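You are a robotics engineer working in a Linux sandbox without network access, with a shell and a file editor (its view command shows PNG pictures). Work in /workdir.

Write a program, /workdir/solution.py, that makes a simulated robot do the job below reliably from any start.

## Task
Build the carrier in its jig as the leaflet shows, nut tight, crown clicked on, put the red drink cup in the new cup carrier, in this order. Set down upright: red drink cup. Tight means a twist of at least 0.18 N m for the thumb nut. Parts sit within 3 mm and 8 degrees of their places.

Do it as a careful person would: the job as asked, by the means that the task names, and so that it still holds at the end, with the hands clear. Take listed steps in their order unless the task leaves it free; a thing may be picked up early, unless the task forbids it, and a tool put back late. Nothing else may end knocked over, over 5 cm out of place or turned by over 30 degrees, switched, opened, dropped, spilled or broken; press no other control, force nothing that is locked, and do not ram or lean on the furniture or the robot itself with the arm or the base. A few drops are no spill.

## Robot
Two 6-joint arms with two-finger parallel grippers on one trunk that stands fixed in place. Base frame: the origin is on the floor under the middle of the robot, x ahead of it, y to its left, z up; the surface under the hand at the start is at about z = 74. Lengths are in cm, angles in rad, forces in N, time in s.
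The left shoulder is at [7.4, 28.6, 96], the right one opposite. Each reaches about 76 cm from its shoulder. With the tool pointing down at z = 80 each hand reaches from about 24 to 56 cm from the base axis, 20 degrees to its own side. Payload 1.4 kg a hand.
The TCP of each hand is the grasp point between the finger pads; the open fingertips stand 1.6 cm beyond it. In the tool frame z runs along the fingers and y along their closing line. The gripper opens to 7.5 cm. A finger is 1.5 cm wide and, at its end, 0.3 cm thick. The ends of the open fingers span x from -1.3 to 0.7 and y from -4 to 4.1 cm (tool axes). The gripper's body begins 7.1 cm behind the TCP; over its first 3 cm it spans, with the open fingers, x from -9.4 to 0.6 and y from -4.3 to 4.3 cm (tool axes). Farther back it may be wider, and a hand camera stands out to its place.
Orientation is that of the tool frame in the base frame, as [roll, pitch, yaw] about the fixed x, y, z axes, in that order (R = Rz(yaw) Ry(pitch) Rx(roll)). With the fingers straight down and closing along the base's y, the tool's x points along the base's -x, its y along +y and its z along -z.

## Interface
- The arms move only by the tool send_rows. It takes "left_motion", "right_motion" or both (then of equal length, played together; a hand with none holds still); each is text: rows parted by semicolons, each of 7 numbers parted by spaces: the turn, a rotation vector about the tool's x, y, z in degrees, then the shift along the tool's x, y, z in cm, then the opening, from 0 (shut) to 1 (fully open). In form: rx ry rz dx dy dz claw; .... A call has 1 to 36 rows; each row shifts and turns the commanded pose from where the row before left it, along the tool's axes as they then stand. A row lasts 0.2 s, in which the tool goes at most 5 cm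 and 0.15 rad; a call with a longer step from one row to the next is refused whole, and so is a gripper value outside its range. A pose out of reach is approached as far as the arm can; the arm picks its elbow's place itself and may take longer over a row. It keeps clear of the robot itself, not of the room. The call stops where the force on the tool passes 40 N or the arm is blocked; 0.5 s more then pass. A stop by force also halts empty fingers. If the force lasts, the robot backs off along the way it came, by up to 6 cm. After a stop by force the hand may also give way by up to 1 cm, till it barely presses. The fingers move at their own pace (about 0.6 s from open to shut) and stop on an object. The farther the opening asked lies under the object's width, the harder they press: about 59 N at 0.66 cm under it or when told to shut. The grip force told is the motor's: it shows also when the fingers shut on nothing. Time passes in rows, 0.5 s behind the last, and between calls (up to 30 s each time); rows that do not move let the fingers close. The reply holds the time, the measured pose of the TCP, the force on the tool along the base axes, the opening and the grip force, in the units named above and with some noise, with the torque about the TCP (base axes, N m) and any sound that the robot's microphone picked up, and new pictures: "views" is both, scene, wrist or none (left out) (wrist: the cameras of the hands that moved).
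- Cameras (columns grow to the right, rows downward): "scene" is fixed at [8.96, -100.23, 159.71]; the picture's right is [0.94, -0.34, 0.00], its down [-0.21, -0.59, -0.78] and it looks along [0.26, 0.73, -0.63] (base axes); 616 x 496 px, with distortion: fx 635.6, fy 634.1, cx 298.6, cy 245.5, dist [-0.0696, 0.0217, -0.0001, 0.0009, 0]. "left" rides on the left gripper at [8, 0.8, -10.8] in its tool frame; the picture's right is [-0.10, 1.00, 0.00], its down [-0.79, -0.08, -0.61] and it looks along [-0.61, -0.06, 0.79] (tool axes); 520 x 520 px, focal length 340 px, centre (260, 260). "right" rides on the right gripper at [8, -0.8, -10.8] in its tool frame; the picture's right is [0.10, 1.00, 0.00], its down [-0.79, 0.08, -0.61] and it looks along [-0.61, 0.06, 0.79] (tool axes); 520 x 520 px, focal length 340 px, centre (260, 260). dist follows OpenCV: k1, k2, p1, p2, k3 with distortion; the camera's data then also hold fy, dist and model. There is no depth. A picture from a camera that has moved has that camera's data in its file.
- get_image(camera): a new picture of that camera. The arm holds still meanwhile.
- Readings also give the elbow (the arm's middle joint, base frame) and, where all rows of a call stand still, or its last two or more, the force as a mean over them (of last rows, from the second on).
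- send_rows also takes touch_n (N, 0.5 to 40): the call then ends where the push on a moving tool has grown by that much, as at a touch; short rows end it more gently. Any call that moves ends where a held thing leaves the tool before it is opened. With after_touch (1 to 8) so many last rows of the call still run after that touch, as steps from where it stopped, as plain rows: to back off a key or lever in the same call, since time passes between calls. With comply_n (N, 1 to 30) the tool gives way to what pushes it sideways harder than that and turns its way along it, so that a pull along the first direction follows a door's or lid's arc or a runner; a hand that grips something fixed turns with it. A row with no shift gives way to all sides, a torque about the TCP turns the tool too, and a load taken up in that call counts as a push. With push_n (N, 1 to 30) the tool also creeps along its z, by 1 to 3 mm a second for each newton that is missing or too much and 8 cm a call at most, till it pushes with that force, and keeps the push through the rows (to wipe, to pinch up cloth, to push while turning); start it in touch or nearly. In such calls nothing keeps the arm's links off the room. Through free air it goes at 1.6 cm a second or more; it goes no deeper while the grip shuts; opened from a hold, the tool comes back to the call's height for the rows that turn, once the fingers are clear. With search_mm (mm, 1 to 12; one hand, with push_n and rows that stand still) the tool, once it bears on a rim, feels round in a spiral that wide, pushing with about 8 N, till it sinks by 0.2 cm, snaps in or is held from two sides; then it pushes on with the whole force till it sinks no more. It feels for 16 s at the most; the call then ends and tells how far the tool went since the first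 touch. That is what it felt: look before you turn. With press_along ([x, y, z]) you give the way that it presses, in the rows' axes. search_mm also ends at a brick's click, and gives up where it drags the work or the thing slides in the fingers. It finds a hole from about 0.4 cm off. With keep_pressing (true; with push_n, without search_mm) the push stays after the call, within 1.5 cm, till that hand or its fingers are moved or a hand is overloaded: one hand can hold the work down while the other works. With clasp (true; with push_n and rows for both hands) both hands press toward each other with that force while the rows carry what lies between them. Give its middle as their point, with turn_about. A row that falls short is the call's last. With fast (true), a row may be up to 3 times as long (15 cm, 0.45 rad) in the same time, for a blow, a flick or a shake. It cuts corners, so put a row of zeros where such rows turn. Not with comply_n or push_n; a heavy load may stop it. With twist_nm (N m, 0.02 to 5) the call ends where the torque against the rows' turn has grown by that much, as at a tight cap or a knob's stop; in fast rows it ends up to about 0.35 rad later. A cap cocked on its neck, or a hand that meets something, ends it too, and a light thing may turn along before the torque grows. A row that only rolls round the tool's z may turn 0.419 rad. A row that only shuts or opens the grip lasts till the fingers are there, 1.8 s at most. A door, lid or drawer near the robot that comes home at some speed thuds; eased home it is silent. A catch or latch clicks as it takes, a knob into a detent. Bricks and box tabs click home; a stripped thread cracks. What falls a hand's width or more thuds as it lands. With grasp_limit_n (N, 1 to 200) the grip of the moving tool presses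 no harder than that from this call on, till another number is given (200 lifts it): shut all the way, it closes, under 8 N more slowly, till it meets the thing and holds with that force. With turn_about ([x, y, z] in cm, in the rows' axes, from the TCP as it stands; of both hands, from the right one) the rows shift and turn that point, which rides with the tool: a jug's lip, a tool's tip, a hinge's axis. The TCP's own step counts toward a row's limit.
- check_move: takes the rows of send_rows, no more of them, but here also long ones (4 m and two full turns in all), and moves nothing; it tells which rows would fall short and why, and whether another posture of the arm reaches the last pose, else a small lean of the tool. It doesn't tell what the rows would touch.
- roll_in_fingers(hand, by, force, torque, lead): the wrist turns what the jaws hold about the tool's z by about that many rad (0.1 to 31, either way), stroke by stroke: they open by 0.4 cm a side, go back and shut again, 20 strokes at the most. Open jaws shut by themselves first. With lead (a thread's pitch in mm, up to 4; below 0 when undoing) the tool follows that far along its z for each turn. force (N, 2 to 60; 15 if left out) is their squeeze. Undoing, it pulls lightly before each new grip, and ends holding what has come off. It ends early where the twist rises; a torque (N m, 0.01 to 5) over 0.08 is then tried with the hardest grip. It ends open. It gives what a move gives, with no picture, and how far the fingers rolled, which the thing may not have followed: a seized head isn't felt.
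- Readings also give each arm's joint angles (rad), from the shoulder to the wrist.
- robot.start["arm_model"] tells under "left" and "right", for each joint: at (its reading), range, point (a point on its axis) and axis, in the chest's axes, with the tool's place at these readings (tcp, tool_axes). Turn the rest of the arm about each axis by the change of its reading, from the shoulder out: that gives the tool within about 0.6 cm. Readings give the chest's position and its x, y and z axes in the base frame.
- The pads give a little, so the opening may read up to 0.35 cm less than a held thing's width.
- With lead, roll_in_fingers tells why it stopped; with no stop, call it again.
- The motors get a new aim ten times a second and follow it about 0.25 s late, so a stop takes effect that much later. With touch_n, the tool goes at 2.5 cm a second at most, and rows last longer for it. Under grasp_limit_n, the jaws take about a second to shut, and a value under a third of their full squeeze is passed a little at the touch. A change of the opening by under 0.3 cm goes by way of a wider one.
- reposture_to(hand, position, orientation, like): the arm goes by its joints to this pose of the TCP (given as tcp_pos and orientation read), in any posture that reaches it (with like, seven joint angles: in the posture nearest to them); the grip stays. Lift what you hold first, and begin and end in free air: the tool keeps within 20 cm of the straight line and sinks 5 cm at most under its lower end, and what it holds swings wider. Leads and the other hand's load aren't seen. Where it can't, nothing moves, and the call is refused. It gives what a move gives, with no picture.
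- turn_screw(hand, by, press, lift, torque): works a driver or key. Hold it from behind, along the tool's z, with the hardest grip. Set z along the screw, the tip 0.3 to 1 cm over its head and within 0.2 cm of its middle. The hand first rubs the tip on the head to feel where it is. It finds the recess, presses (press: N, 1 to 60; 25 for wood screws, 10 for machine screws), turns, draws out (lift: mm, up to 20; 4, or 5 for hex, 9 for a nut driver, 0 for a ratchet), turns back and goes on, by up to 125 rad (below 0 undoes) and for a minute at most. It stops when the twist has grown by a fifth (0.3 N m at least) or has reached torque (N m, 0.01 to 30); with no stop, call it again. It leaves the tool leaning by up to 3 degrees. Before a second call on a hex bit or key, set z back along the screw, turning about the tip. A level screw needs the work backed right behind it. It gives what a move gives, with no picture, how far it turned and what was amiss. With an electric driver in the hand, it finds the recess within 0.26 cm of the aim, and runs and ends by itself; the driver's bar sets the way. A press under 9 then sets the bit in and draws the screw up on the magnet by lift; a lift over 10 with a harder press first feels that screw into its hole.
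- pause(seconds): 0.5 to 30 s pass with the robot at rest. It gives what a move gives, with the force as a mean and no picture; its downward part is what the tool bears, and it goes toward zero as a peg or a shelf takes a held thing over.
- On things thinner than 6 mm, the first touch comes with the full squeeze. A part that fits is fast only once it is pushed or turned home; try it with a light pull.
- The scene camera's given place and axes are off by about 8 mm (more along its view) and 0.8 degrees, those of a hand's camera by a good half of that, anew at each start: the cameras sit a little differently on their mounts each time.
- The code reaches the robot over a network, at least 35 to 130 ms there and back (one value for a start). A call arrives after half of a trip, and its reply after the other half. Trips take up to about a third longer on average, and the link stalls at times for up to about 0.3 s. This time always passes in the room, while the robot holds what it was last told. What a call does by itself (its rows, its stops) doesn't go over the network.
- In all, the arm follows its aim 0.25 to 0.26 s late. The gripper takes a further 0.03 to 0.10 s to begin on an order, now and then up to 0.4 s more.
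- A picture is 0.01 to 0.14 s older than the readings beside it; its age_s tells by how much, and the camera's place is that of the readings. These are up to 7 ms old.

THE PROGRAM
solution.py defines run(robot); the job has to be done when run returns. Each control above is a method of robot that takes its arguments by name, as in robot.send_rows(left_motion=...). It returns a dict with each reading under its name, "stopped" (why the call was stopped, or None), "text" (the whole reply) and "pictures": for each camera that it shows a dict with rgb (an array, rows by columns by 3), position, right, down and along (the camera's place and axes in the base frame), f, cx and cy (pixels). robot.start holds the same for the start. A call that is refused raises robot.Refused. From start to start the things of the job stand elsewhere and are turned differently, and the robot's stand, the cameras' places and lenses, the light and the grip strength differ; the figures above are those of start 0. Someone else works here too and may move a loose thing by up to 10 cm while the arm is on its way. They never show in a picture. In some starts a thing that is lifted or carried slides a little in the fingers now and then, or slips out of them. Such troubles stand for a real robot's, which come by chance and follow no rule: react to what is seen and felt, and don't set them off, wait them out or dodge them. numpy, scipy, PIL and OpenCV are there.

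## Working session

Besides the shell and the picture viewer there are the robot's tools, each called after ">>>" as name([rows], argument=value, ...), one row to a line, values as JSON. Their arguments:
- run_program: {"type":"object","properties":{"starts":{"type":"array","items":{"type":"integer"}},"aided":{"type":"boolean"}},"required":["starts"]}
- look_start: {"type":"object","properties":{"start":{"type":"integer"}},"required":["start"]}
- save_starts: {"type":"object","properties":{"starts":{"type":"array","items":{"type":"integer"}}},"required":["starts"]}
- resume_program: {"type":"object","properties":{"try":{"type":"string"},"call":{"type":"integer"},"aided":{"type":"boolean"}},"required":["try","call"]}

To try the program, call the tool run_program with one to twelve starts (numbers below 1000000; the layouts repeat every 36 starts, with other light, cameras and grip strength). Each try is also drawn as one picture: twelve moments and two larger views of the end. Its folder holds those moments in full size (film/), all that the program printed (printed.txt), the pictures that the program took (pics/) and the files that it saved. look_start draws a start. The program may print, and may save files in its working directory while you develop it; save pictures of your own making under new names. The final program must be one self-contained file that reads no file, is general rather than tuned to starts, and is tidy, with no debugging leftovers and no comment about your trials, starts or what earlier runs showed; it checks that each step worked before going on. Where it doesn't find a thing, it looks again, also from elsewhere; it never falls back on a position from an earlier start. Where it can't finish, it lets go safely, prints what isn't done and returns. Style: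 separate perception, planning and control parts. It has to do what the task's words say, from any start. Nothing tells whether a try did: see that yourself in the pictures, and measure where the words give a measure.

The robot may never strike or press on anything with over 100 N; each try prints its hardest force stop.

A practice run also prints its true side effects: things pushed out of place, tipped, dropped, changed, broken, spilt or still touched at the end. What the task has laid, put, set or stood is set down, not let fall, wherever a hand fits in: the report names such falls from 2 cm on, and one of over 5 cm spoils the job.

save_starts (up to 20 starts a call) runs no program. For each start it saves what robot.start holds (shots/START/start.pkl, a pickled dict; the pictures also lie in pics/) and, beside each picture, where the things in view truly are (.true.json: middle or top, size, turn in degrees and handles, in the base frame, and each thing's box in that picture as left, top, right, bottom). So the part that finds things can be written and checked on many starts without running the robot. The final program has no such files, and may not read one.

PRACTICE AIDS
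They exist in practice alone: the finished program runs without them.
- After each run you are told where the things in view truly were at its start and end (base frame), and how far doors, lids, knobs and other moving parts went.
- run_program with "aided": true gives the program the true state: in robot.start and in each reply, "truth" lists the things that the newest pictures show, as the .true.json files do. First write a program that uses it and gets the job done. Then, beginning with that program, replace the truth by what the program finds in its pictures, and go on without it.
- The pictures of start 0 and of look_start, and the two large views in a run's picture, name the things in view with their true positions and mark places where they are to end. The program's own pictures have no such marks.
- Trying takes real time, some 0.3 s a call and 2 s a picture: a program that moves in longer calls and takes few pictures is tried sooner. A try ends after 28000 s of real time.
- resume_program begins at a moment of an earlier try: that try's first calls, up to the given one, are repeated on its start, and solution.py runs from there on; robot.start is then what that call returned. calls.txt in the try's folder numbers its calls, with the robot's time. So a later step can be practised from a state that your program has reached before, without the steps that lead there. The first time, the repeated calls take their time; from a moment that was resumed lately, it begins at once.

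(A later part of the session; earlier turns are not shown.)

```bash
cd /workdir; cat src/45_sight.py src/50_plan.py
```

```text
# ======================================================================================
# Perception: following known things and finding the others
# ======================================================================================

class Sight:
    """Reads pictures into the estimate."""

    SUPPORT = {"sole": 0.6, "crown": 0.55, "cup": 0.55, "nut": 0.55, "jig": 0.58}

    def __init__(self, estimate):
        self.estimate = estimate
        self.mirages = []

    def read(self, picture, empty=False):
        """Follow all known things. Tells for each whether it is at its place; None if it is out of view."""
        if empty:
            self.calibrate(picture)
        picture.mask_gripper(self.estimate.mount(picture.hand))
        self.align(picture)
        seen = {thing: self.follow(picture, thing) for thing in self.estimate.known()}
        for thing, there in seen.items():
            if there is not None:
                thing.misses = 0 if there else thing.misses + 1
        return seen

    def edges(self, picture, thing, place, solids=None):
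        estimate = self.estimate
        camera = estimate.camera(picture.hand)
        eye = apply(inverse(place), camera[:3, 3])
        contours = [contour for solid in solids or thing.shape.solids for contour in solid.contours(eye)]
        blockers, ray = [(thing.shape, place)], unit(camera[:3, 3] - place[:3, 3])
        for other in estimate.known():
            where = estimate.place(other)
            apart = np.linalg.norm(np.cross(where[:3, 3] - place[:3, 3], ray))
            if other is not thing and not other.shape.flat and \
                    apart < 1.4 * (thing.shape.radius + other.shape.radius) + other.shape.height:
                blockers.append((other.shape, where))
        return Edges(picture, camera, contours, place, blockers)

    def in_view(self, picture, thing):
        place = self.estimate.place(thing)
        local = apply(inverse(self.estimate.camera(picture.hand)), place[:3, 3])
        return (abs(local[:2]).max() < 0.8 * local[2] + 1.5 * thing.shape.radius and np.linalg.norm(local) < 62
                and self.edges(picture, thing, place).share > 0.2)

    def floor(self, picture, point, radius):
        """The covariance of what one fit gets wrong however many edges it has."""
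        sight = point - self.estimate.camera(picture.hand)[:3, 3]
        pixel = np.linalg.norm(sight) / picture.focal
        floor = np.diag([(0.6 * pixel / radius) ** 2] * 3 + [(0.2 * pixel) ** 2] * 3)
        floor[3:, 3:] += np.outer(sight, sight) * (0.2 * pixel / radius) ** 2
        return floor

    def calibrate(self, picture):
        """Find from the empty fingers' contours how the camera sits on its hand."""
        estimate, hand, contours = self.estimate, picture.hand, []
        for finger in finger_contours(hand, picture.width):
            middle = finger[[1, 2, 5]].mean(0)
            for a, b, count in zip(finger, finger[1:], (12, 10, 2, 4, 8, 8)):
                points = a + (np.arange(count)[:, None] + 0.5) / count * (b - a)
                out = (a + b) / 2 - middle if count < 5 else np.sign(middle[1]) * (1 if a[0] > 0 else -1) * Y
                contours.append((points, np.tile(b - a, (count, 1)), np.tile(out, (count, 1)), "dark", 1.0))
        tool, camera = estimate.tool(hand), estimate.camera(hand)
        rows = estimate.tool_rows(hand, tool[:3, 3]) - estimate.camera_rows(hand, tool[:3, 3])
        root = np.linalg.cholesky(estimate.doubt(rows) + self.floor(picture, tool[:3, 3], 4.0))
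        fit = fit_edges(lambda twist: Edges(picture, camera, contours, nudged(tool, twist), masked=False), root)
        if fit and fit.support > 0.6 and fit.surprise < 30:
            estimate.absorb(rows, root, fit)

    def align(self, picture):
        """Set the camera roughly right on all large things at once, so that none is mistaken alone."""
        estimate = self.estimate
        things = [thing for thing in estimate.known() if thing.shape.radius > 4 and not thing.holder
                  and not thing.misses and self.in_view(picture, thing)]
        if len(things) < 2:
            return
        origin = things[0].pose[:3, 3]
        rows = estimate.thing_rows(things[0]) - estimate.camera_rows(picture.hand, origin)
        if not things[0].shape.period:
            rows[2] = estimate.thing_rows(estimate["jig"])[2] - estimate.camera_rows(picture.hand, origin)[2]

        def edges_at(twist):
            move = nudged(pose(origin), twist) @ pose(-origin)
            first, *others = [self.edges(picture, thing, move @ thing.pose) for thing in things]
            return first.join(others, origin + twist[3:])

        fit = fit_edges(edges_at, np.linalg.cholesky(2 * estimate.doubt(rows) + self.floor(picture, origin, 5.0)))
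        if fit and fit.support > 0.5:
            estimate.impose(rows, fit.twist, [0.4 * DEG] * 3 + [0.12] * 3, wary=False)

    def match(self, picture, thing):
        estimate = self.estimate
        place = estimate.place(thing)
        rows = estimate.thing_rows(thing) - estimate.camera_rows(picture.hand, place[:3, 3])
        root = np.linalg.cholesky(estimate.doubt(rows) + self.floor(picture, place[:3, 3], thing.shape.radius))
        return rows, root, fit_edges(lambda twist: self.edges(picture, thing, nudged(place, twist)), root)

    def convincing(self, thing, fit):
        return fit is not None and fit.support > self.SUPPORT.get(thing.name, 0.65) and fit.surprise < 28

    def follow(self, picture, thing):
        if not self.in_view(picture, thing):
            return None
        rows, root, fit = self.match(picture, thing)
        if thing.name == "sole" and not (thing.built or thing.holder) and fit and self.orient(picture, thing, fit):
            rows, root, fit = self.match(picture, thing)
        if fit is None or fit.share < 0.2:
            return None
        if not self.convincing(thing, fit) and fit.share > 0.45:
            before = self.estimate.covariance.copy()
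            self.estimate.loosen(thing, [1.5 * DEG] * 3 + [0.2] * 3)
            rows, root, wider = self.match(picture, thing)
            if self.convincing(thing, wider) and wider.support > fit.support + 0.1:
                fit = wider
            else:
                self.estimate.covariance = before
        if self.convincing(thing, fit):
            self.estimate.absorb(rows, root, fit)
            thing.sightings += 1
            if not (thing.built or thing.holder or thing.shape.flat):
                self.rest(thing)
            return True
        return False if fit.share > 0.45 else None

    def orient(self, picture, thing, fit):
        """A round thing's narrow key is easily mistaken, so try it at all headings. True if another is better."""
        place, keys = nudged(thing.pose, fit.twist), [s for s in thing.shape.solids if not s.outline.radius]
        turns, scores = np.arange(0, 360, 2) * DEG, []
        for turn in turns:
            edges = self.edges(picture, thing, place @ pose(turn=rot(turn * Z)), keys)
            offsets, clear = edges.measure(2.5) if len(edges.points) else (0, np.zeros(0))
            scores.append(edges.weights @ (clear * np.exp(-(offsets / 1.8) ** 2) - 0.3))
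        best = int(np.argmax(scores))
        log("    orient", round(turns[best] / DEG), scores[best], scores[0])  #D
        if scores[best] < max(scores[-1], *scores[:2]) + 1.5:
            return False
        self.estimate.loosen(thing, [0, 0, 2 * DEG, 0.1, 0.1, 0])
        thing.pose = thing.pose @ pose(turn=rot(turns[best] * Z + fit.twist[2] * Z))
        return True

    def rest(self, thing):
        """A loose thing that seems to stand level on the table or a board is taken to do so."""
        estimate, levels = self.estimate, [TABLE]
        for flat in estimate.known():
            point = apply(inverse(flat.pose), thing.pose[:3, 3]) * [1, 1, 0] if flat.shape.flat else None
            if point is not None and (flat.shape.solids[0].offsets - flat.shape.solids[0].normals @ point)[:-2].min() > -0.3:
                top = TABLE + flat.shape.height
                levels = [top, top + {"washer": 0.8, "magnet": -0.8}.get(thing.name.rstrip(" 12"), 0)]
        rows, parts = estimate.thing_rows(thing), [0, 1, 5]
        doubt = np.sqrt(estimate.doubt(rows)[5, 5])
        misses = np.array(levels) - thing.pose[2, 3]
        miss = misses[abs(misses).argmin()]
        if lean(thing.pose) < 4 * DEG + 0.1 / thing.shape.radius and doubt < 0.25 and abs(miss) < 0.15 + 2 * doubt:
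            change = np.r_[np.cross(thing.pose[:3, 2], Z)[:2], miss]
            estimate.impose(rows[parts], change, [0.3 * DEG, 0.3 * DEG, 0.03], wary=False)

    # ---- finding

    def spots(self, picture, thing):
        """Places (x, y, heading) where the thing may show."""
        camera, shape = self.estimate.camera(picture.hand), thing.shape
        if not shape.colour:
            return self.scan(picture, thing)
        spots = []
        for middle, area in picture.blobs(shape.colour):
            point = picture.on_level(camera, middle, TABLE + 0.6 + shape.height * (0.6 if thing.name == "cup" else 0.3))
            if point is not None and np.linalg.norm(point - camera[:3, 3]) < 52 + shape.radius:
                size = np.sqrt(area / np.pi) * apply(inverse(camera), point)[2] / picture.focal / shape.radius
                if (0.35 if shape.radius > 3 else 0.55) < size < 1.9 and area > 25:
                    spots.append((abs(np.log(size)), (point[0], point[1], 0.0)))
        return [spot for _, spot in sorted(spots)[:5]]

    def scan(self, picture, thing):
        """Slide the thing's edges over all of the table that the picture shows."""
        shape, camera, found = thing.shape, self.estimate.camera(picture.hand), []
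        step, tile = (0.6, 12.0) if shape.flat else (0.35, 7.0)
        line = np.arange(-tile / 2, tile / 2, step)
        shifts = np.array(np.meshgrid(line, line, 0)).reshape(3, -1).T
        turns = np.arange(-shape.period / 2, shape.period / 2, 0.9 / shape.radius) if shape.period else [0]
        for x, y in itertools.product(np.arange(22, 76, tile), np.arange(-60, 64, tile)):
            middle = np.array([x, y, TABLE + (0 if shape.flat else 0.8)])
            if np.linalg.norm(middle - camera[:3, 3]) > 54 or not picture.shows(picture.project(camera, middle + shifts[::7])).any():
                continue
            for turn in turns:
                place = pose(middle, rot(turn * Z))
                eye = apply(inverse(place), camera[:3, 3])
                contours = [contour for solid in shape.solids for contour in solid.contours(eye)]
                edges = Edges(picture, camera, contours, place, masked=False)
                if edges.share > 0.4:
                    score = edges.scan(shifts, 48) * edges.share ** 0.5
                    found.append((score.max(), (*(middle + shifts[score.argmax()])[:2], turn)))
        spots = []
        for score, spot in sorted(found, reverse=True):
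            if score > 0.25 and len(spots) < 4 and not self.taken(thing, pose((*spot[:2], TABLE))) and \
                    all(np.hypot(spot[0] - other[0], spot[1] - other[1]) > 1.5 for other in spots):
                spots.append(spot)
        return spots

    def guesses(self, thing, spot):
        """Poses in which a thing may rest at a spot, each with its spread."""
        x, y, turn = spot
        name, shape = thing.name.rstrip(" 12"), thing.shape
        z, rise = (0, 0.03) if shape.flat else {"cup": (0.1, 0.4), "washer": (1.6, 0.7)}.get(name, (0.7, 0.6))
        tilt = (0.1 if shape.flat else {"cup": 1, "crown": 6}.get(name, 2)) * DEG
        sideways = 0.2 * shape.radius if shape.colour else 0.4
        spread = np.array([tilt, tilt, 8 * DEG if shape.period else 1e-3, sideways, sideways, rise])
        headings = {"sole": np.arange(-180, 180, 45) * DEG, "jig": np.array([0, -25, 25]) * DEG}.get(name, [turn])
        return [(pose((x, y, TABLE + z), rot(angle * Z)), spread) for angle in headings]

    def find(self, picture, thing):
        """Look for a thing all over the picture; take the best fit if it is convincing."""
        estimate, hand, best = self.estimate, picture.hand, None
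        for spot in self.spots(picture, thing):
            for place, spread in self.guesses(thing, spot):
                if self.taken(thing, place):
                    continue
                sight, slide = place[:3, 3] - estimate.camera(hand)[:3, 3], np.eye(6)
                slide[3:, 3:] = np.outer(sight / sight[2], Z)
                doubt = estimate.doubt(estimate.camera_rows(hand, place[:3, 3])) + np.diag(spread ** 2)
                doubt = slide @ doubt @ slide.T + np.diag(spread ** 2 * [0, 0, 0, 1, 1, 0])
                fit = fit_edges(lambda twist: self.edges(picture, thing, nudged(place, twist)), np.linalg.cholesky(doubt))
                if self.convincing(thing, fit) and fit.share > 0.5 and (best is None or fit.merit > best[0].merit):
                    best = fit, place, spread
        if best is None:
            return False
        fit, place, spread = best
        estimate.set(thing, nudged(place, fit.twist), [0.5, 0.5, 0.5, 8, 8, 8])
        rows = estimate.thing_rows(thing) - estimate.camera_rows(hand, thing.pose[:3, 3])
        estimate.impose(rows, np.zeros(6), [0.1 / thing.shape.radius ** 0.5] * 3 + [0.3, 0.3, 0.3 + 0.5 / thing.shape.radius])
        resting = [0, 1, 5]
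        estimate.impose(estimate.thing_rows(thing)[resting], twist_between(thing.pose, place)[resting], spread[resting])
        if self.follow(picture, thing):
            return True
        thing.pose = None
        return False

    def taken(self, thing, place):
        """Whether a place is off the table, holds another thing, or has fooled the eye before."""
        if not (14 < place[0, 3] < 78 and abs(place[1, 3]) < 68):
            return True
        if any(name == thing.name and gap(place, where) < 2.5 for name, where in self.mirages):
            return True
        return any(other is not thing and not other.holder and other.shape.flat == thing.shape.flat
                   and gap(place, other.pose) < 0.75 * (other.shape.radius + thing.shape.radius) + 0.3
                   for other in self.estimate.known())


# ======================================================================================
# Planning: grips, free paths and places to look from
# ======================================================================================

TIP = np.array([0.05, 0.0, 1.7])


@dataclass
class Grip:
    """tool is the tool's pose in the part's frame; the widths are the part's and the fingers' beside it."""
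    tool: np.ndarray
    width: float
    approach: float
    release: float
    cost: float = 0.0


def make_grip(point, yaw, pitch, roll, *widths, cost=0.0):
    """The fingertips meet at point; roll leans the closing line."""
    turn = rot(yaw * DEG * Z) @ rot(roll * DEG * X) @ pointing(0, pitch * DEG)
    point = rot(yaw * DEG * Z) @ point
    return Grip(pose(point - turn @ TIP, turn), *widths, cost + (pitch / 22) ** 2 + (pitch < 0) * 0.3)


def grips(name):
    """All the ways to hold a part. Round parts get one heading here, as any other is alike."""
    pitches, sides = range(-12, 39, 5), (-1, 1)
    table = {
        "sole": [((0, 0, 0.7), yaw, 0, *((1.55, 3.6, 2.6) if yaw % 180 else (2.15, 4.2, 3.2))) for yaw in (0, 90, -90)],
        "ballast": [((0, 0, 0.05), yaw, 0, 5.2, 7.0, 6.2) for yaw in (90, -90)],
        "magnet": [((0, 0, 0.8), 0, 0, 1.6, 3.4, 2.0)],
        "shell": [((0, 5.16 * side, 2.65), 0, 0, 0.4, 2.0, 1.4) for side in sides],
        "washer": [((0, 0, -0.3), 0, 0, 3.2, 5.0, 4.0)],
        "nut": [((0, 0, 0.35), 0, 0, 2.6, 4.4, 3.4)],
        "crown": [((0, 3.6 * side, 2.75), 0, -19 * side, 0.9, 2.6, 2.0) for side in sides],
        "cup": [((0, 3.6 * side, 6.7), 0, -8 * side, 0.1, 2.0, 1.4) for side in sides],
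    }
    return [make_grip(np.array(point), yaw, pitch, roll, *widths)
            for point, yaw, roll, *widths in table[name.rstrip(" 12")] for pitch in pitches]


def gripper_points(hand, width):
    """Points on the fingers, the gripper's body and the camera, in tool axes."""
    points = []
    for z in (1.7, 1.2, 0.7, 0.2, -0.4, -1.0, -1.8, -2.7, -3.8, -5.0):
        back = np.interp(z, (-5, -2.7, 0.25, 1.7), (-6.3, -4.4, -1.96, -0.57))
        thick = np.interp(z, (-5, -1, 1.7), (2.4, 0.78, 0.32))
        for x in np.linspace(back, 0.5, 3 + int(-back / 1.2)):
            points += [(x, side * (width / 2 + y), z) for side in (-1, 1) for y in (0, thick)]
    points += itertools.product((-9.4, -6, -3, 0.6), (-4.6, -1.5, 1.5, 4.6), (-7.1, -10))
    return np.vstack([points, camera_mount(hand)[:3, 3] + list(itertools.product((-2, 2), repeat=3))])


def shape_points(shape):
    rims = [solid.rim(z)[0][::3] for solid in shape.solids for z in (solid.bottom, solid.top)]
    return np.vstack(rims)


@dataclass
class Move:
    """One way to carry a part: who holds it how, and how its frame is spun about its axis at both ends."""
    hand: str
    grip: Grip
    lift_spin: float
    set_spin: float
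    cost: float


class Planner:
    CARRY = 5.0

    def __init__(self, estimate):
        self.estimate = estimate

    def clearance(self, points, ignore=(), extra=()):
        """How far these points (base frame) stay from the table and all resting things."""
        points = points.reshape(-1, 3)
        least = points[:, 2].min() - TABLE
        things = [(t.shape, t.pose) for t in self.estimate.known() if not t.holder and t not in ignore]
        for shape, place in things + list(extra):
            near = points[(points[:, 2] < place[2, 3] + shape.height + 3)
                          & (np.hypot(*(points[:, :2] - place[:2, 3]).T) < 1.45 * shape.radius + 4)]
            if len(near):
                local = apply(inverse(place), near)
                least = min(least, *(-solid.depth(local).max() for solid in shape.solids))
        return least

    def strain(self, hand, tools):
        """How awkward tool poses are for an arm; infinite where it cannot take them."""
        joints = self.estimate.readings(hand, tools)
        room = self.estimate.kinematics[hand].room(joints)
        stretch = np.maximum(1.0 - joints[..., 2], 0)
        cost = 5 * stretch ** 2 + 0.25 * joints[..., 5] ** 2 + 2 * (joints[..., 4] - np.pi / 2) ** 2 + 0.05 / (room + 0.02)
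        return np.where(room > 0.05, cost, np.inf)

    def best_spin(self, hand, thing, grip, place, spins, width, rise, need):
        """The spin at which a grip on the thing at place is easiest, with its cost."""
        tools = np.array([place @ pose(turn=rot(spin * Z)) @ grip.tool for spin in spins])
        raised = tools.copy()
        raised[:, 2, 3] += rise
        costs = self.strain(hand, tools) + 0.3 * self.strain(hand, raised)
        points, best = gripper_points(hand, width), (np.inf, 0.0)
        for i in np.argsort(costs):
            if costs[i] >= best[0]:
                break
            swept = apply(tools[i], points) + np.array([0, 0.8, 2])[:, None, None] * Z
            lowest = swept[0, :, 2].min()
            swept = swept[swept[..., 2] > lowest + 0.3]
            room = self.clearance(swept, [thing])
            if room > need:
                best = min(best, (costs[i] + 6 * max(0.5 - room, 0), spins[i]))
        return best

    def spins(self, thing, lifting):
        if thing.name == "washer" and lifting and self.estimate["crown board"].pose is not None:
            board = self.estimate["crown board"].pose
            if thing.pose[2, 3] > board[2, 3] + 1.6:
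                along = heading(board) - heading(thing.pose)
                return along + np.array([0, -12, 12, -24, 24, 180, 168, 192]) * DEG
        return np.arange(-np.pi, np.pi, thing.shape.period or 10 * DEG) + np.pi

    def moves(self, thing, start, goal, hands=HANDS):
        """The ways to carry a thing from start to goal in one grip, best first."""
        found = []
        for hand, grip in itertools.product(hands, grips(thing.name)):
            cost, lift_spin = self.best_spin(hand, thing, grip, start, self.spins(thing, True), grip.approach, self.CARRY, 0.1)
            if cost < np.inf:
                more, set_spin = self.best_spin(hand, thing, grip, goal, self.spins(thing, False), grip.release, self.CARRY, 0.0)
                if more < np.inf:
                    found.append(Move(hand, grip, lift_spin, set_spin, 0.5 * cost + more + grip.cost))
        return sorted(found, key=lambda move: move.cost)

    def view(self, hand, point, distance, pitches=range(0, 36, 5), headings=(0, -20, 20, -45, 45)):
        """A tool pose whose camera has the point in the free part of its picture; None if there is none."""
        base = self.estimate.kinematics[hand].base
        outward, options = np.arctan2(*(point - base)[1::-1]), []
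        for pitch, turn, far in itertools.product(pitches, headings, (1, 1.15, 1.35)):
            axes = pointing(outward + turn * DEG, pitch * DEG)
            eye = point - far * distance * axes @ [-np.sin(15 * DEG), 0, np.cos(15 * DEG)]
            tool = pose(eye - axes @ camera_mount(hand)[:3, 3], axes)
            options.append((0.4 * self.strain(hand, tool) + (pitch / 20) ** 2 + (turn / 45) ** 2 + 5 * (far - 1), tool))
        for cost, tool in sorted(options, key=lambda option: option[0]):
            if cost < np.inf and self.clearance(apply(tool, gripper_points(hand, FULL_OPENING))) > 2.5:
                return tool
        return None

    def line(self, hand, start, goal, step=1.0):
        """Joint readings along the straight way between two tool poses."""
        twist = twist_between(start, goal)
        count = int(max(np.linalg.norm(twist[3:]), 25 * np.linalg.norm(twist[:3])) / step) + 1
        return self.estimate.readings(hand, np.array([nudged(start, twist * (i + 1) / count) for i in range(count)]))

    def route(self, hand, goal, width):
        """Joint readings along a free way to a tool pose: up, across and down. None if there is none."""
        estimate, kinematics = self.estimate, self.estimate.kinematics[hand]
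        start, body = estimate.tool(hand), gripper_points(hand, width)
        for thing in estimate.known():
            if thing.holder == hand:
                body = np.vstack([body, apply(thing.pose, shape_points(thing.shape))])
        if kinematics.room(estimate.readings(hand, goal)) < 0:
            return None
        best = (-np.inf, None)
        floors = [apply(end, body)[:, 2].min() for end in (start, goal)]
        wanted = min(1.5, *(0.8 * self.clearance(apply(end, body)) for end in (start, goal)))
        for level in TABLE + np.array([0, 3.5, 5, 6.5, 8, 10, 12, 15]):
            ends = [self.raised(hand, end, level - floor) for end, floor in zip((start, goal), floors)]
            first, last = (estimate.readings(hand, end) for end in ends)
            count = int(abs(last - first).max() / 0.025) + 2
            across = first + np.linspace(0, 1, count)[:, None] * (last - first)
            tools = np.array([estimate.tool(hand, joints) for joints in across])
            heights = np.linspace(ends[0][2, 3], ends[1][2, 3], count)
            levelled = tools.copy()
            levelled[:, 2, 3] = np.maximum(heights, tools[:, 2, 3])
            joints = estimate.readings(hand, levelled)
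            if (kinematics.room(joints) > 0).all():
                across, tools = joints, levelled
            room = min(self.clearance(np.array([apply(tool, body) for tool in tools[::2]])),
                       self.clearance(np.array([apply(tool, body) for tool in tools[count // 4:1 - count // 4 or None:2]])) - (count > 8) * 0.5)
            path = np.vstack([self.line(hand, start, ends[0]), across, self.line(hand, ends[1], goal)])
            if np.isfinite(path).all() and room > best[0]:
                best = room, path
            if best[0] >= wanted:
                break
        return best[1] if best[0] > min(0.3, wanted) - 1e-3 else None

    def raised(self, hand, tool, rise):
        """The tool lifted by up to rise, drawn in toward the shoulder where the arm needs that."""
        inward = unit((self.estimate.kinematics[hand].base - tool[:3, 3]) * [1, 1, 0])
        for share, draw in itertools.product((1, 0.7, 0.4), (0, 0.4, 0.8)):
            higher = shifted(tool, share * max(rise, 0) * (Z + draw * inward))
            if self.estimate.kinematics[hand].room(self.estimate.readings(hand, higher)) > 0.02:
                return higher
        return tool
```

```bash
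cd /workdir; cat src/60_arm.py src/70_job.py; cat dev/hooks.py dev/build.py
```

```text
# ======================================================================================
# Control: one soft arm
# ======================================================================================

class Trouble(Exception):
    """A step did not work as planned."""


class Arm:
    """Drives an arm by its joints. Friction makes each joint stop short of its aim, so the aim leads by that lag."""

    LAG = np.array([0.35, 1.35, 0.9, 1.35, 0.95, 0.8]) * DEG
    STIFFNESS = np.array([80, 80, 80, 10, 10, 10.0])

    def __init__(self, robot, estimate, planner, hand):
        self.robot, self.estimate, self.planner, self.hand = robot, estimate, planner, hand
        self.kinematics = estimate.kinematics[hand]
        self.aim, self.sure = self.kinematics.zero, False
        self.lag = {1: self.LAG.copy(), -1: self.LAG.copy()}
        self.opening = FULL_OPENING
        self.note(robot.start)

    @property
    def joints(self):
        return self.estimate.joints[self.hand]

    @property
    def tool(self):
        return self.estimate.tool(self.hand)

    def note(self, reply):
        self.reply = reply
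        self.width, self.force = reply[f"{self.hand}_width"], np.array(reply[f"{self.hand}_force"])
        self.torque = np.array(reply[f"{self.hand}_torque"])
        self.estimate.moved(self.hand, np.array(reply[f"{self.hand}_joint angles"])[Kinematics.JOINTS])

    def send(self, aims, openings=None, **options):
        """Play joint aims, one a row. False if the robot cut them short."""
        openings = [self.opening] * len(aims) if openings is None else openings
        rows, last = [], self.kinematics.forward(self.aim)
        for aim, opening in zip(aims, openings):
            aim = np.clip(aim, self.kinematics.low + [0, 0, 0.27, 0, 0, 0] + 0.004, self.kinematics.high - 0.004)
            twist = twist_between(last, self.kinematics.forward(aim))
            count = int(max(np.linalg.norm(twist[:3]) / 0.14, np.linalg.norm(twist[3:]) / 4.6)) + 1
            for share in np.arange(1, count + 1) / count:
                tool = self.kinematics.forward(self.aim + share * (aim - self.aim))
                step, last = inverse(last) @ tool, tool
                numbers = [*rotvec(step) / DEG, *step[:3, 3], np.clip(opening / FULL_OPENING, 0, 1)]
                rows.append(" ".join(f"{number:.5f}" for number in numbers))
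            self.aim, self.opening = aim, opening
        for first in range(0, len(rows), 36):
            reply = self.robot.send_rows(**{f"{self.hand}_motion": ";".join(rows[first:first + 36])}, **options)
            self.note(reply)
            if reply["stopped"] or any("out of reach" in key for key in reply):
                log("STOPPED", self.hand, reply["stopped"], [k for k in reply if "out of" in k])  #D
                self.aim, self.sure = self.joints, False
                return False
        return True

    def anchor(self):
        """Make the robot's aim known again, by sending it to where the arm is. Only in free air."""
        self.aim = np.clip(self.joints, self.kinematics.low + 0.02, self.kinematics.high - 0.02)
        tool = self.kinematics.forward(self.aim)
        self.note(self.robot.reposture_to(hand=self.hand, position=tool[:3, 3].tolist(),
                                          orientation=Rotation.from_matrix(tool[:3, :3]).as_euler("xyz").tolist(),
                                          like=np.insert(self.aim, 2, 0).tolist()))
        self.sure = True

    def lead(self, path, least=0.1 * DEG):
        """The aims that draw the joints along a path, and the way that each joint last goes."""
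        at, aim, way, aims = self.joints.copy(), self.aim.copy(), np.zeros(6), []
        for joints in path:
            for sign in (1, -1):
                going = sign * (joints - at) > least
                aim[going], at[going], way[going] = (joints + sign * self.lag[sign])[going], joints[going], sign
            aims.append(aim.copy())
        return aims, way

    def follow(self, path, hold=0, learn=True):
        """Go along joint readings, one a row."""
        if not np.isfinite(path).all():
            raise Trouble("a pose is out of reach")
        before = self.joints
        aims, way = self.lead(path)
        done = self.send(aims + aims[-1:] * hold)
        if done and learn:
            for sign in (1, -1):
                seen = np.clip(sign * (self.aim - self.joints), -0.3 * DEG, 2.2 * self.LAG + 0.3 * DEG)
                moved = (way == sign) & (abs(self.joints - before) > 0.2 * DEG)
                self.lag[sign][moved] += 0.6 * (seen - self.lag[sign])[moved]
                stuck = (way == sign) & ~moved
                self.lag[sign][stuck] = np.minimum(self.lag[sign] + 0.08 * DEG, 2.2 * self.LAG + 0.3 * DEG)[stuck]
        return done

    def paced(self, path, speed):
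        """The path thinned out to rows of about speed cm, with a gentle start and end."""
        path = np.vstack([self.joints, path])
        tools = [self.kinematics.forward(joints) for joints in path]
        twists = np.array([twist_between(a, b) for a, b in zip(tools, tools[1:])])
        lengths = np.maximum(np.linalg.norm(twists[:, 3:], axis=1), 28 * np.linalg.norm(twists[:, :3], axis=1)) + 1e-6
        ways = unit(twists[:, 3:])
        corners = np.r_[0, (ways[1:] * ways[:-1]).sum(1) < 0.7] * (lengths > 0.1)
        along = np.r_[0, np.cumsum(lengths + 0.8 * speed * corners)]
        phase = np.linspace(0, 1, int(1.25 * along[-1] / speed) + 3)[1:]
        marks = along[-1] * (phase - 0.25 * np.sin(2 * np.pi * phase) / (2 * np.pi))
        return np.array([np.interp(marks, along, column) for column in path.T]).T

    def travel(self, goal, speed=3.0):
        """Go to a tool pose over whatever lies between."""
        if not self.sure:
            self.anchor()
        path = self.planner.route(self.hand, goal, max(self.width, self.opening))
        if path is None:
            raise Trouble("there is no free way")
        if not self.follow(self.paced(path, speed), hold=1):
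            raise Trouble("the arm was stopped on its way")

    def slide(self, goal, speed=1.0, learn=True):
        """Go straight to a tool pose."""
        path = self.planner.line(self.hand, self.tool, goal, 0.5)
        if not np.isfinite(path).all():
            raise Trouble("a pose is out of reach")
        return self.follow(self.paced(path, speed), hold=2, learn=learn)

    def settle(self, goal, point, tolerance, tries=5):
        """Correct until a point of the tool is within tolerance of where the goal has it."""
        for _ in range(tries):
            miss = apply(goal, point) - apply(self.tool, point)
            turn = np.linalg.norm(rotvec(goal[:3, :3] @ self.tool[:3, :3].T))
            log("   settle", miss * 10, round(turn / DEG, 2))  #D
            if np.linalg.norm(miss * [1, 1, 0.6]) < tolerance and turn < 1.0 * DEG:
                return True
            self.follow(self.estimate.readings(self.hand, goal)[None], hold=3)
        return False

    def grip(self, opening):
        self.send([self.aim], [opening])

    def relax(self):
        """Aim at where the joints are, so that nothing springs when the fingers let go."""
        self.send([self.joints])

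    def give(self, force, point):
        """How far the aims must lead for the tool to push at a point with this force."""
        return self.kinematics.jacobian(self.joints, point)[3:].T @ force / 100 / self.STIFFNESS

    def picture(self):
        self.send([self.aim], views="wrist")
        return Picture(self.reply["pictures"][self.hand], self.hand, self.width)


# ======================================================================================
# The job
# ======================================================================================

@dataclass
class Seat:
    """Where a part belongs on its base. It meets its guide entry above that, and is free of all from clear on."""
    base: str
    offset: tuple
    entry: float
    clear: float
    play: float


SEATS = {
    "sole": Seat("jig", (0, 0, 1.2), 0.3, 0.8, 0.2),
    "ballast": Seat("sole", (0, 0, 0.4), 2.25, 4.7, 0.075),
    "magnet 1": Seat("ballast", (0, 2.6, 0), 1.0, 1.0, 0.05),
    "magnet 2": Seat("ballast", (0, -2.6, 0), 1.0, 1.0, 0.05),
    "shell": Seat("sole", (0, 0, 0.4), 2.45, 4.7, 0.04),
    "washer": Seat("sole", (0, 0, 2.9), 2.2, 2.2, 0.05),
    "nut": Seat("sole", (0, 0, 3.3), 1.8, 1.8, 0.05),
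    "crown": Seat("shell", (0, 0, 2.5), 1.5, 2.2, 0.09),
    "cup": Seat("crown", (0, 0, 2.6), 1.0, 1.0, 0.3),
}

# Points of the table to look at, for the left arm: x, y, the tool's heading and pitch, and the opening.
SURVEY = ((44, 8, -20, 14, 7.5), (28, 6, -25, 4, 4.5), (27, 32, 0, 4, 7.5), (44, 33, 5, 14, 6.0),
          (60, 36, 8, 25, 7.5), (59, 12, -15, 25, 7.5), (36, 44, 20, 8, 7.5), (53, 46, 20, 22, 7.5))


class Job:
    def __init__(self, robot):
        self.estimate = Estimate(robot.start)
        self.sight, self.planner = Sight(self.estimate), Planner(self.estimate)
        self.arms = {hand: Arm(robot, self.estimate, self.planner, hand) for hand in HANDS}
        self.parked = {hand: False for hand in HANDS}

    # ---- looking

    def use(self, hand):
        """The arm, with the other one out of its way."""
        for other, side in zip(HANDS, (1, -1)):
            if other != hand and not self.parked[other]:
                self.arms[other].travel(pose((24, 44 * side, 100), pointing(0.6 * side, 0.1)), speed=4.0)
                self.parked[other] = True
        self.parked[hand] = False
        return self.arms[hand]

    def look(self, arm, empty=False):
        picture = arm.picture()
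        seen = self.sight.read(picture, empty)
        for thing, there in seen.items():
            if there is False and not (thing.built or thing.holder) and thing.misses > min(thing.sightings - 1, 2):
                log("lost", thing.name)  #D
                thing.pose = None
        for thing in self.estimate.things.values():
            if thing.pose is None:
                seen[thing] = self.sight.find(picture, thing)
        debug_look(self, picture, seen)  #D
        return seen

    def survey(self):
        """Look over the table until every thing is known."""
        for hand, side in zip(HANDS, (1, -1)):
            for count, (x, y, yaw, pitch, opening) in enumerate(SURVEY):
                mine = [thing for thing in self.estimate.things.values() if thing.pose is None and (
                    thing.name in ("cup", "crown", "nut", "washer", "crown board")) == (hand == "right")]
                if count >= 4 and not mine:
                    break
                arm, axes = self.use(hand), pointing(side * yaw * DEG, pitch * DEG)
                eye = np.array([x, side * y, TABLE + 1]) - 39 * axes @ [-np.sin(13 * DEG), 0, np.cos(13 * DEG)]
                arm.opening = opening
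                arm.travel(pose(eye - axes @ camera_mount(hand)[:3, 3], axes), speed=4.0)
                self.look(arm, empty=True)

    # ---- picking up

    def seat(self, thing):
        seat = SEATS[thing.name]
        return self.estimate[seat.base].pose @ pose(seat.offset)

    def pick(self, thing, move):
        arm, grip, estimate = self.use(move.hand), move.grip, self.estimate

        def goal(rise):
            if thing.pose is None:
                raise Trouble(f"the {thing.name} is no longer there")
            return shifted(thing.pose @ pose(turn=rot(move.lift_spin * Z)) @ grip.tool, rise * Z)

        over = thing.shape.height - apply(grip.tool, TIP)[2]
        arm.opening = max(grip.approach, 4.5)
        arm.travel(goal(over + 6))
        self.look(arm, empty=True)
        arm.opening = grip.approach
        arm.slide(goal(over + 3), speed=1.5)
        self.look(arm)
        arm.slide(goal(over + 0.7))
        if not self.look(arm).get(thing):
            raise Trouble(f"the {thing.name} does not show under the hand")
        arm.settle(goal(over + 0.4), TIP, 0.2)
        arm.slide(goal(-0.1), speed=0.7, learn=False)
        self.look(arm)
        log("before grip", (arm.tool - goal(0))[:3, 3] * 10, arm.force)  #D
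        estimate.hand_over(thing, arm.hand)
        arm.grip(0)
        log("gripped", arm.width, arm.force)  #D
        if abs(arm.width - grip.width) > 0.5:
            raise Trouble(f"the fingers missed the {thing.name}")
        estimate.loosen(thing, [2 * DEG, 1 * DEG, 2 * DEG, 0.06, 0.25, 0.04])
        touch = apply(pose(turn=rot(move.lift_spin * Z)) @ grip.tool, TIP)
        lever = thing.pose[:3, :3] @ touch
        rows = np.zeros((1, len(estimate.covariance)))
        rows[0, thing.slots] = np.r_[np.cross(lever, Y), Y]
        estimate.impose(rows, -apply(thing.pose, touch)[1:2], [0.04 if grip.width > 1 else 0.1], wary=False)
        self.look(arm)
        arm.slide(shifted(arm.tool, 2.5 * Z), speed=0.8)
        self.watch(arm, thing)

    def watch(self, arm, thing):
        """Look at a held thing, which may have slid in the fingers."""
        for slack in (0.1, 1.0, 2.5):
            self.estimate.loosen(thing, slack * np.array([3 * DEG, 4 * DEG, 3 * DEG, 0.25, 0.05, 0.25]))
            if self.look(arm).get(thing) is not False:
                return
        raise Trouble(f"the {thing.name} is not in the hand")

    # ---- setting in

    def offset(self, thing):
        """From the thing's seat to the thing."""
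        return self.estimate.place(thing)[:3, 3] - self.seat(thing)[:3, 3]

    def insert(self, thing, move):
        arm, seat = self.arms[move.hand], SEATS[thing.name]
        wanted = self.seat(thing) @ pose(turn=rot(move.set_spin * Z)) @ move.grip.tool

        def goal(rise):
            place = self.seat(thing)
            now = heading(wanted @ thing.pose)
            turn = now - wrap(now - heading(place), thing.shape.period) if thing.shape.period else now
            return pose(place[:3, 3] + rise * Z, rot(turn * Z)) @ inverse(thing.pose)

        arm.travel(goal(seat.clear + 3.5), speed=2.5)
        self.watch(arm, thing)
        arm.slide(goal(seat.clear + 1.0))
        self.watch(arm, thing)
        debug_mark(self, "over " + thing.name, move)  #D
        for attempt in range(6):
            arm.slide(goal(seat.entry + 0.35), speed=0.7)
            self.watch(arm, thing)
            arm.settle(goal(seat.entry + 0.3), thing.pose[:3, 3], 0.5 * seat.play + 0.03)
            log("hover", self.offset(thing) * 10, arm.force)  #D
            arm.slide(goal(seat.entry - 0.6), speed=0.4, learn=False)
            log("lowered", self.offset(thing) * 10, arm.force)  #D
            self.estimate.jostle(0.08, 0.4 * DEG)
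            self.watch(arm, thing)
            log("seen", self.offset(thing) * 10)  #D
            if self.offset(thing)[2] < seat.entry - (0.25 if seat.entry > 0.5 else 0.13):
                break
            arm.slide(goal(seat.entry + 1.5))
        else:
            raise Trouble(f"the {thing.name} does not go in")
        if thing.name == "nut":
            debug_mark(self, "on nut", move)  #D
            return
        arm.slide(goal(max(-0.2, {"magnet": 0.1, "washer": 0.2}.get(thing.name.rstrip(" 12"), -1))), speed=0.5, learn=False)
        log("down", self.offset(thing) * 10, arm.force)  #D
        self.estimate.jostle(0.08, 0.4 * DEG)
        self.watch(arm, thing)
        log("seen", self.offset(thing) * 10)  #D
        self.release(arm, thing, move.grip)

    def release(self, arm, thing, grip):
        self.estimate.hand_over(thing, None)
        self.estimate.loosen(thing, [1 * DEG] * 3 + [0.08, 0.08, 0.2])
        thing.built = True
        self.estimate.jostle(0.06, 0.3 * DEG)
        arm.grip(grip.release)
        arm.slide(shifted(arm.tool, (thing.shape.height + 1) * Z), speed=0.8)
        arm.opening = FULL_OPENING
        arm.slide(shifted(arm.tool, 2 * Z), speed=0.8)
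        self.look(arm)
        log("released", self.offset(thing) * 10, lean(thing.pose) / DEG)  #D
        seat, parts = SEATS[thing.name], [0, 1, 3, 4, 5]
        spread = np.array([0.3 * DEG, 0.3 * DEG, 0, 0.6 * seat.play, 0.6 * seat.play, 0.02])
        change = np.r_[np.cross(thing.pose[:3, 2], self.seat(thing)[:3, 2]), -self.offset(thing)]
        ok = self.estimate.impose(self.estimate.relative_rows(thing, self.estimate[seat.base])[parts], change[parts], spread[parts])
        log("tied", ok)  #D

    def mount(self, thing):
        moves = self.planner.moves(thing, thing.pose, self.seat(thing))
        if not moves:
            raise Trouble(f"no grip brings the {thing.name} to its place")
        log("move", thing.name, moves[0].hand, moves[0].cost, np.arccos(-moves[0].grip.tool[2, 2]) / DEG)  #D
        self.pick(thing, moves[0])
        self.insert(thing, moves[0])

    def build(self):
        if len(self.estimate.known()) < len(self.estimate.things):
            self.survey()
        for name in SEATS:
            thing = self.estimate[name]
            if not thing.built:
                debug_mark(self, name)  #D
                if thing.pose is None:
                    self.survey()
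                self.mount(thing)


def run(robot):
    job = Job(robot)
    try:
        job.build()
    except Trouble as trouble:
        print("Not done:", trouble)


# ---------------- development hooks ----------------
import sys, os, json, pickle, time, traceback, copy
sys.path.insert(0, '/workdir/dev')
import ex
np.set_printoptions(precision=2, suppress=True, linewidth=200)
_D = dict(n=0, t0=time.time(), robot=None, truth={})
_cut = 0
_LOG = open('log.txt', 'w')
TN={'carrier jig':'jig','carrier sole':'sole','ballast weight':'ballast','sensor magnet':'magnet','carrier shell':'shell','washer':'washer','thumb nut':'nut','carrier crown':'crown','red drink cup':'cup','crown parts board':'crown board','sole parts board':'sole board'}
def log(*a):
    a = [round(float(x), 2) if isinstance(x, (float, np.floating)) else x for x in a]
    print(f"{_D['n']:4d}", *a, file=_LOG, flush=True)
class _Rec(ex.Rec):
    def save(s, n, k, r):
        if n != 'start': _D['n'] += 1
        ex.Rec.save(s, n, k, r)
        snd = {a: b for a, b in r.items() if 'sound' in a or 'hear' in a}
        if snd: log('SOUND', snd)
def _overlay(S, pic):
    E = S.estimate; im = pic.rgb[..., ::-1].copy()
    for t in E.known():
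        e = S.edges(pic, t, E.place(t))
        if len(e.points) < 1: continue
        o, c = e.measure(2.0)
        for u, ok in zip(e.pixels, (abs(o) < 1.1) & (c > .3)):
            cv2.circle(im, tuple(np.round(u * 4).astype(int)), 3, (255, 0, 255) if ok else (255, 255, 0), -1, cv2.LINE_AA, 2)
    return im
def debug_look(job, picture, seen):
    os.makedirs('ov', exist_ok=True)
    cv2.imwrite(f"ov/{_D['n']:04d}.jpg", _overlay(job.sight, picture)[:420])
    E = job.estimate; out = ''
    tr = _D['robot'].last.get('truth') or []
    if isinstance(tr, dict): tr = [x for v in tr.values() for x in (v if isinstance(v, list) else [v])]
    for x in tr:
        if x['name'] == 'carrier jig': _D['jig'] = np.array(x['centre']) * [1, 1, 0] + [0, 0, 74]
    f = _D.get('focus')
    if f and f in E.things and E[f].pose is not None and 'jig' in _D and E['jig'].pose is not None:
        t = E[f]; P = E.place(t); m = apply(P, [.8 if f == 'sole' else 0, 0, t.shape.height / 2]) - E['jig'].pose[:3, 3]
        c = [x for x in tr if TN.get(x['name']) == f.rstrip(' 12')]
        if c:
            x = min(c, key=lambda x: np.linalg.norm(m + _D['jig'] - x['centre']))
            out = f"| {f} true {np.array(x['centre']) - _D['jig']} y{x['yaw'] + 90} t{x['tilt']} est {m} y{(heading(P) - heading(E['jig'].pose)) / DEG:.1f} t{lean(P) / DEG:.1f}"
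    log('  look', picture.hand[0], ' '.join(('' if v else '-') + t.name.replace(' ', '')[:3] + t.name[-1] * (' ' in t.name) for t, v in seen.items() if v is not None and t.pose is not None), out)
    if os.path.exists('/workdir/dev/SAVE'): pickle.dump(_state(job), open(f"ov/{_D['n']:04d}.pkl", 'wb'))
def _plain(v):
    if isinstance(v, dict): return all(_plain(k) and _plain(x) for k, x in v.items())
    if isinstance(v, (list, tuple, set)): return all(map(_plain, v))
    return v is None or isinstance(v, (np.ndarray, np.generic, float, int, str, bool))
def _objs(job):
    return dict(job=job, est=job.estimate, sight=job.sight, plan=job.planner, **{'arm ' + h: a for h, a in job.arms.items()}, **{'thing ' + n: t for n, t in job.estimate.things.items()})
def _state(job):
    return {k: {a: copy.deepcopy(v) for a, v in vars(o).items() if _plain(v) and a != 'reply'} for k, o in _objs(job).items()}
def debug_mark(job, name, move=None):
    log('=====', name, f"clock {_D['robot'].last['clock']:.0f} real {time.time() - _D['t0']:.0f}")
    if name in job.estimate.things: _D['focus'] = name
    m = move and dict(vars(move), grip=dict(vars(move.grip)))
    pickle.dump(dict(state=_state(job), n=_D['n'], start=_D['start'], name=name, move=m, focus=_D.get('focus'), jig=_D.get('jig')), open(f"ck_{_D['n']:04d}_{name.replace(' ', '_')}.pkl", 'wb'))
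    stop = _D['cfg'].get('stop')
    if stop and name == stop: raise SystemExit
_run = run
def run(robot):
    cfg = _D['cfg'] = json.load(open('/workdir/dev/cfg.json'))
    robot = _D['robot'] = _Rec(robot)
    try:
        if 'arm_model' in robot.start and robot.start['clock'] < 0.01:
            _D['start'] = {k: v for k, v in robot.start.items() if k != 'pictures'}
            _run(robot)
        else:
            ck = pickle.load(open(cfg['ck'], 'rb')); _D['n'] = ck['n']; open('n0', 'w').write(str(ck['n'])); _D['focus'] = ck['focus']
            if ck['jig'] is not None: _D['jig'] = ck['jig']
            robot.start = _D['start'] = ck['start']; job = Job(robot)
            for k, o in _objs(job).items(): vars(o).update(ck['state'][k])
            for a in job.arms.values(): a.reply = robot.last
            move = ck['move'] and Move(**dict(ck['move'], grip=Grip(**ck['move']['grip'])))
            if cfg.get('script'): exec(open(cfg['script']).read(), dict(globals(), job=job, move=move, robot=robot))
            else: job.build()
    except SystemExit: pass
    except Exception as e:
        log(traceback.format_exc()); print('EXC', repr(e)[:200])
    log('END', f"clock {robot.last['clock']:.0f} real {time.time() - _D['t0']:.0f}")
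import glob,sys,json
src=''.join(open(f).read() for f in sorted(glob.glob('/workdir/src/[0-9]*.py')))
if 'final' in sys.argv:
    src=''.join(l for l in src.splitlines(True) if not l.rstrip().endswith('#D'))
else:
    src+=open('/workdir/dev/hooks.py').read()
    json.dump(dict(a.split('=') for a in sys.argv[1:] if '=' in a),open('/workdir/dev/cfg.json','w'))
compile(src,'solution.py','exec')
open('/workdir/solution.py','w').write(src)
```

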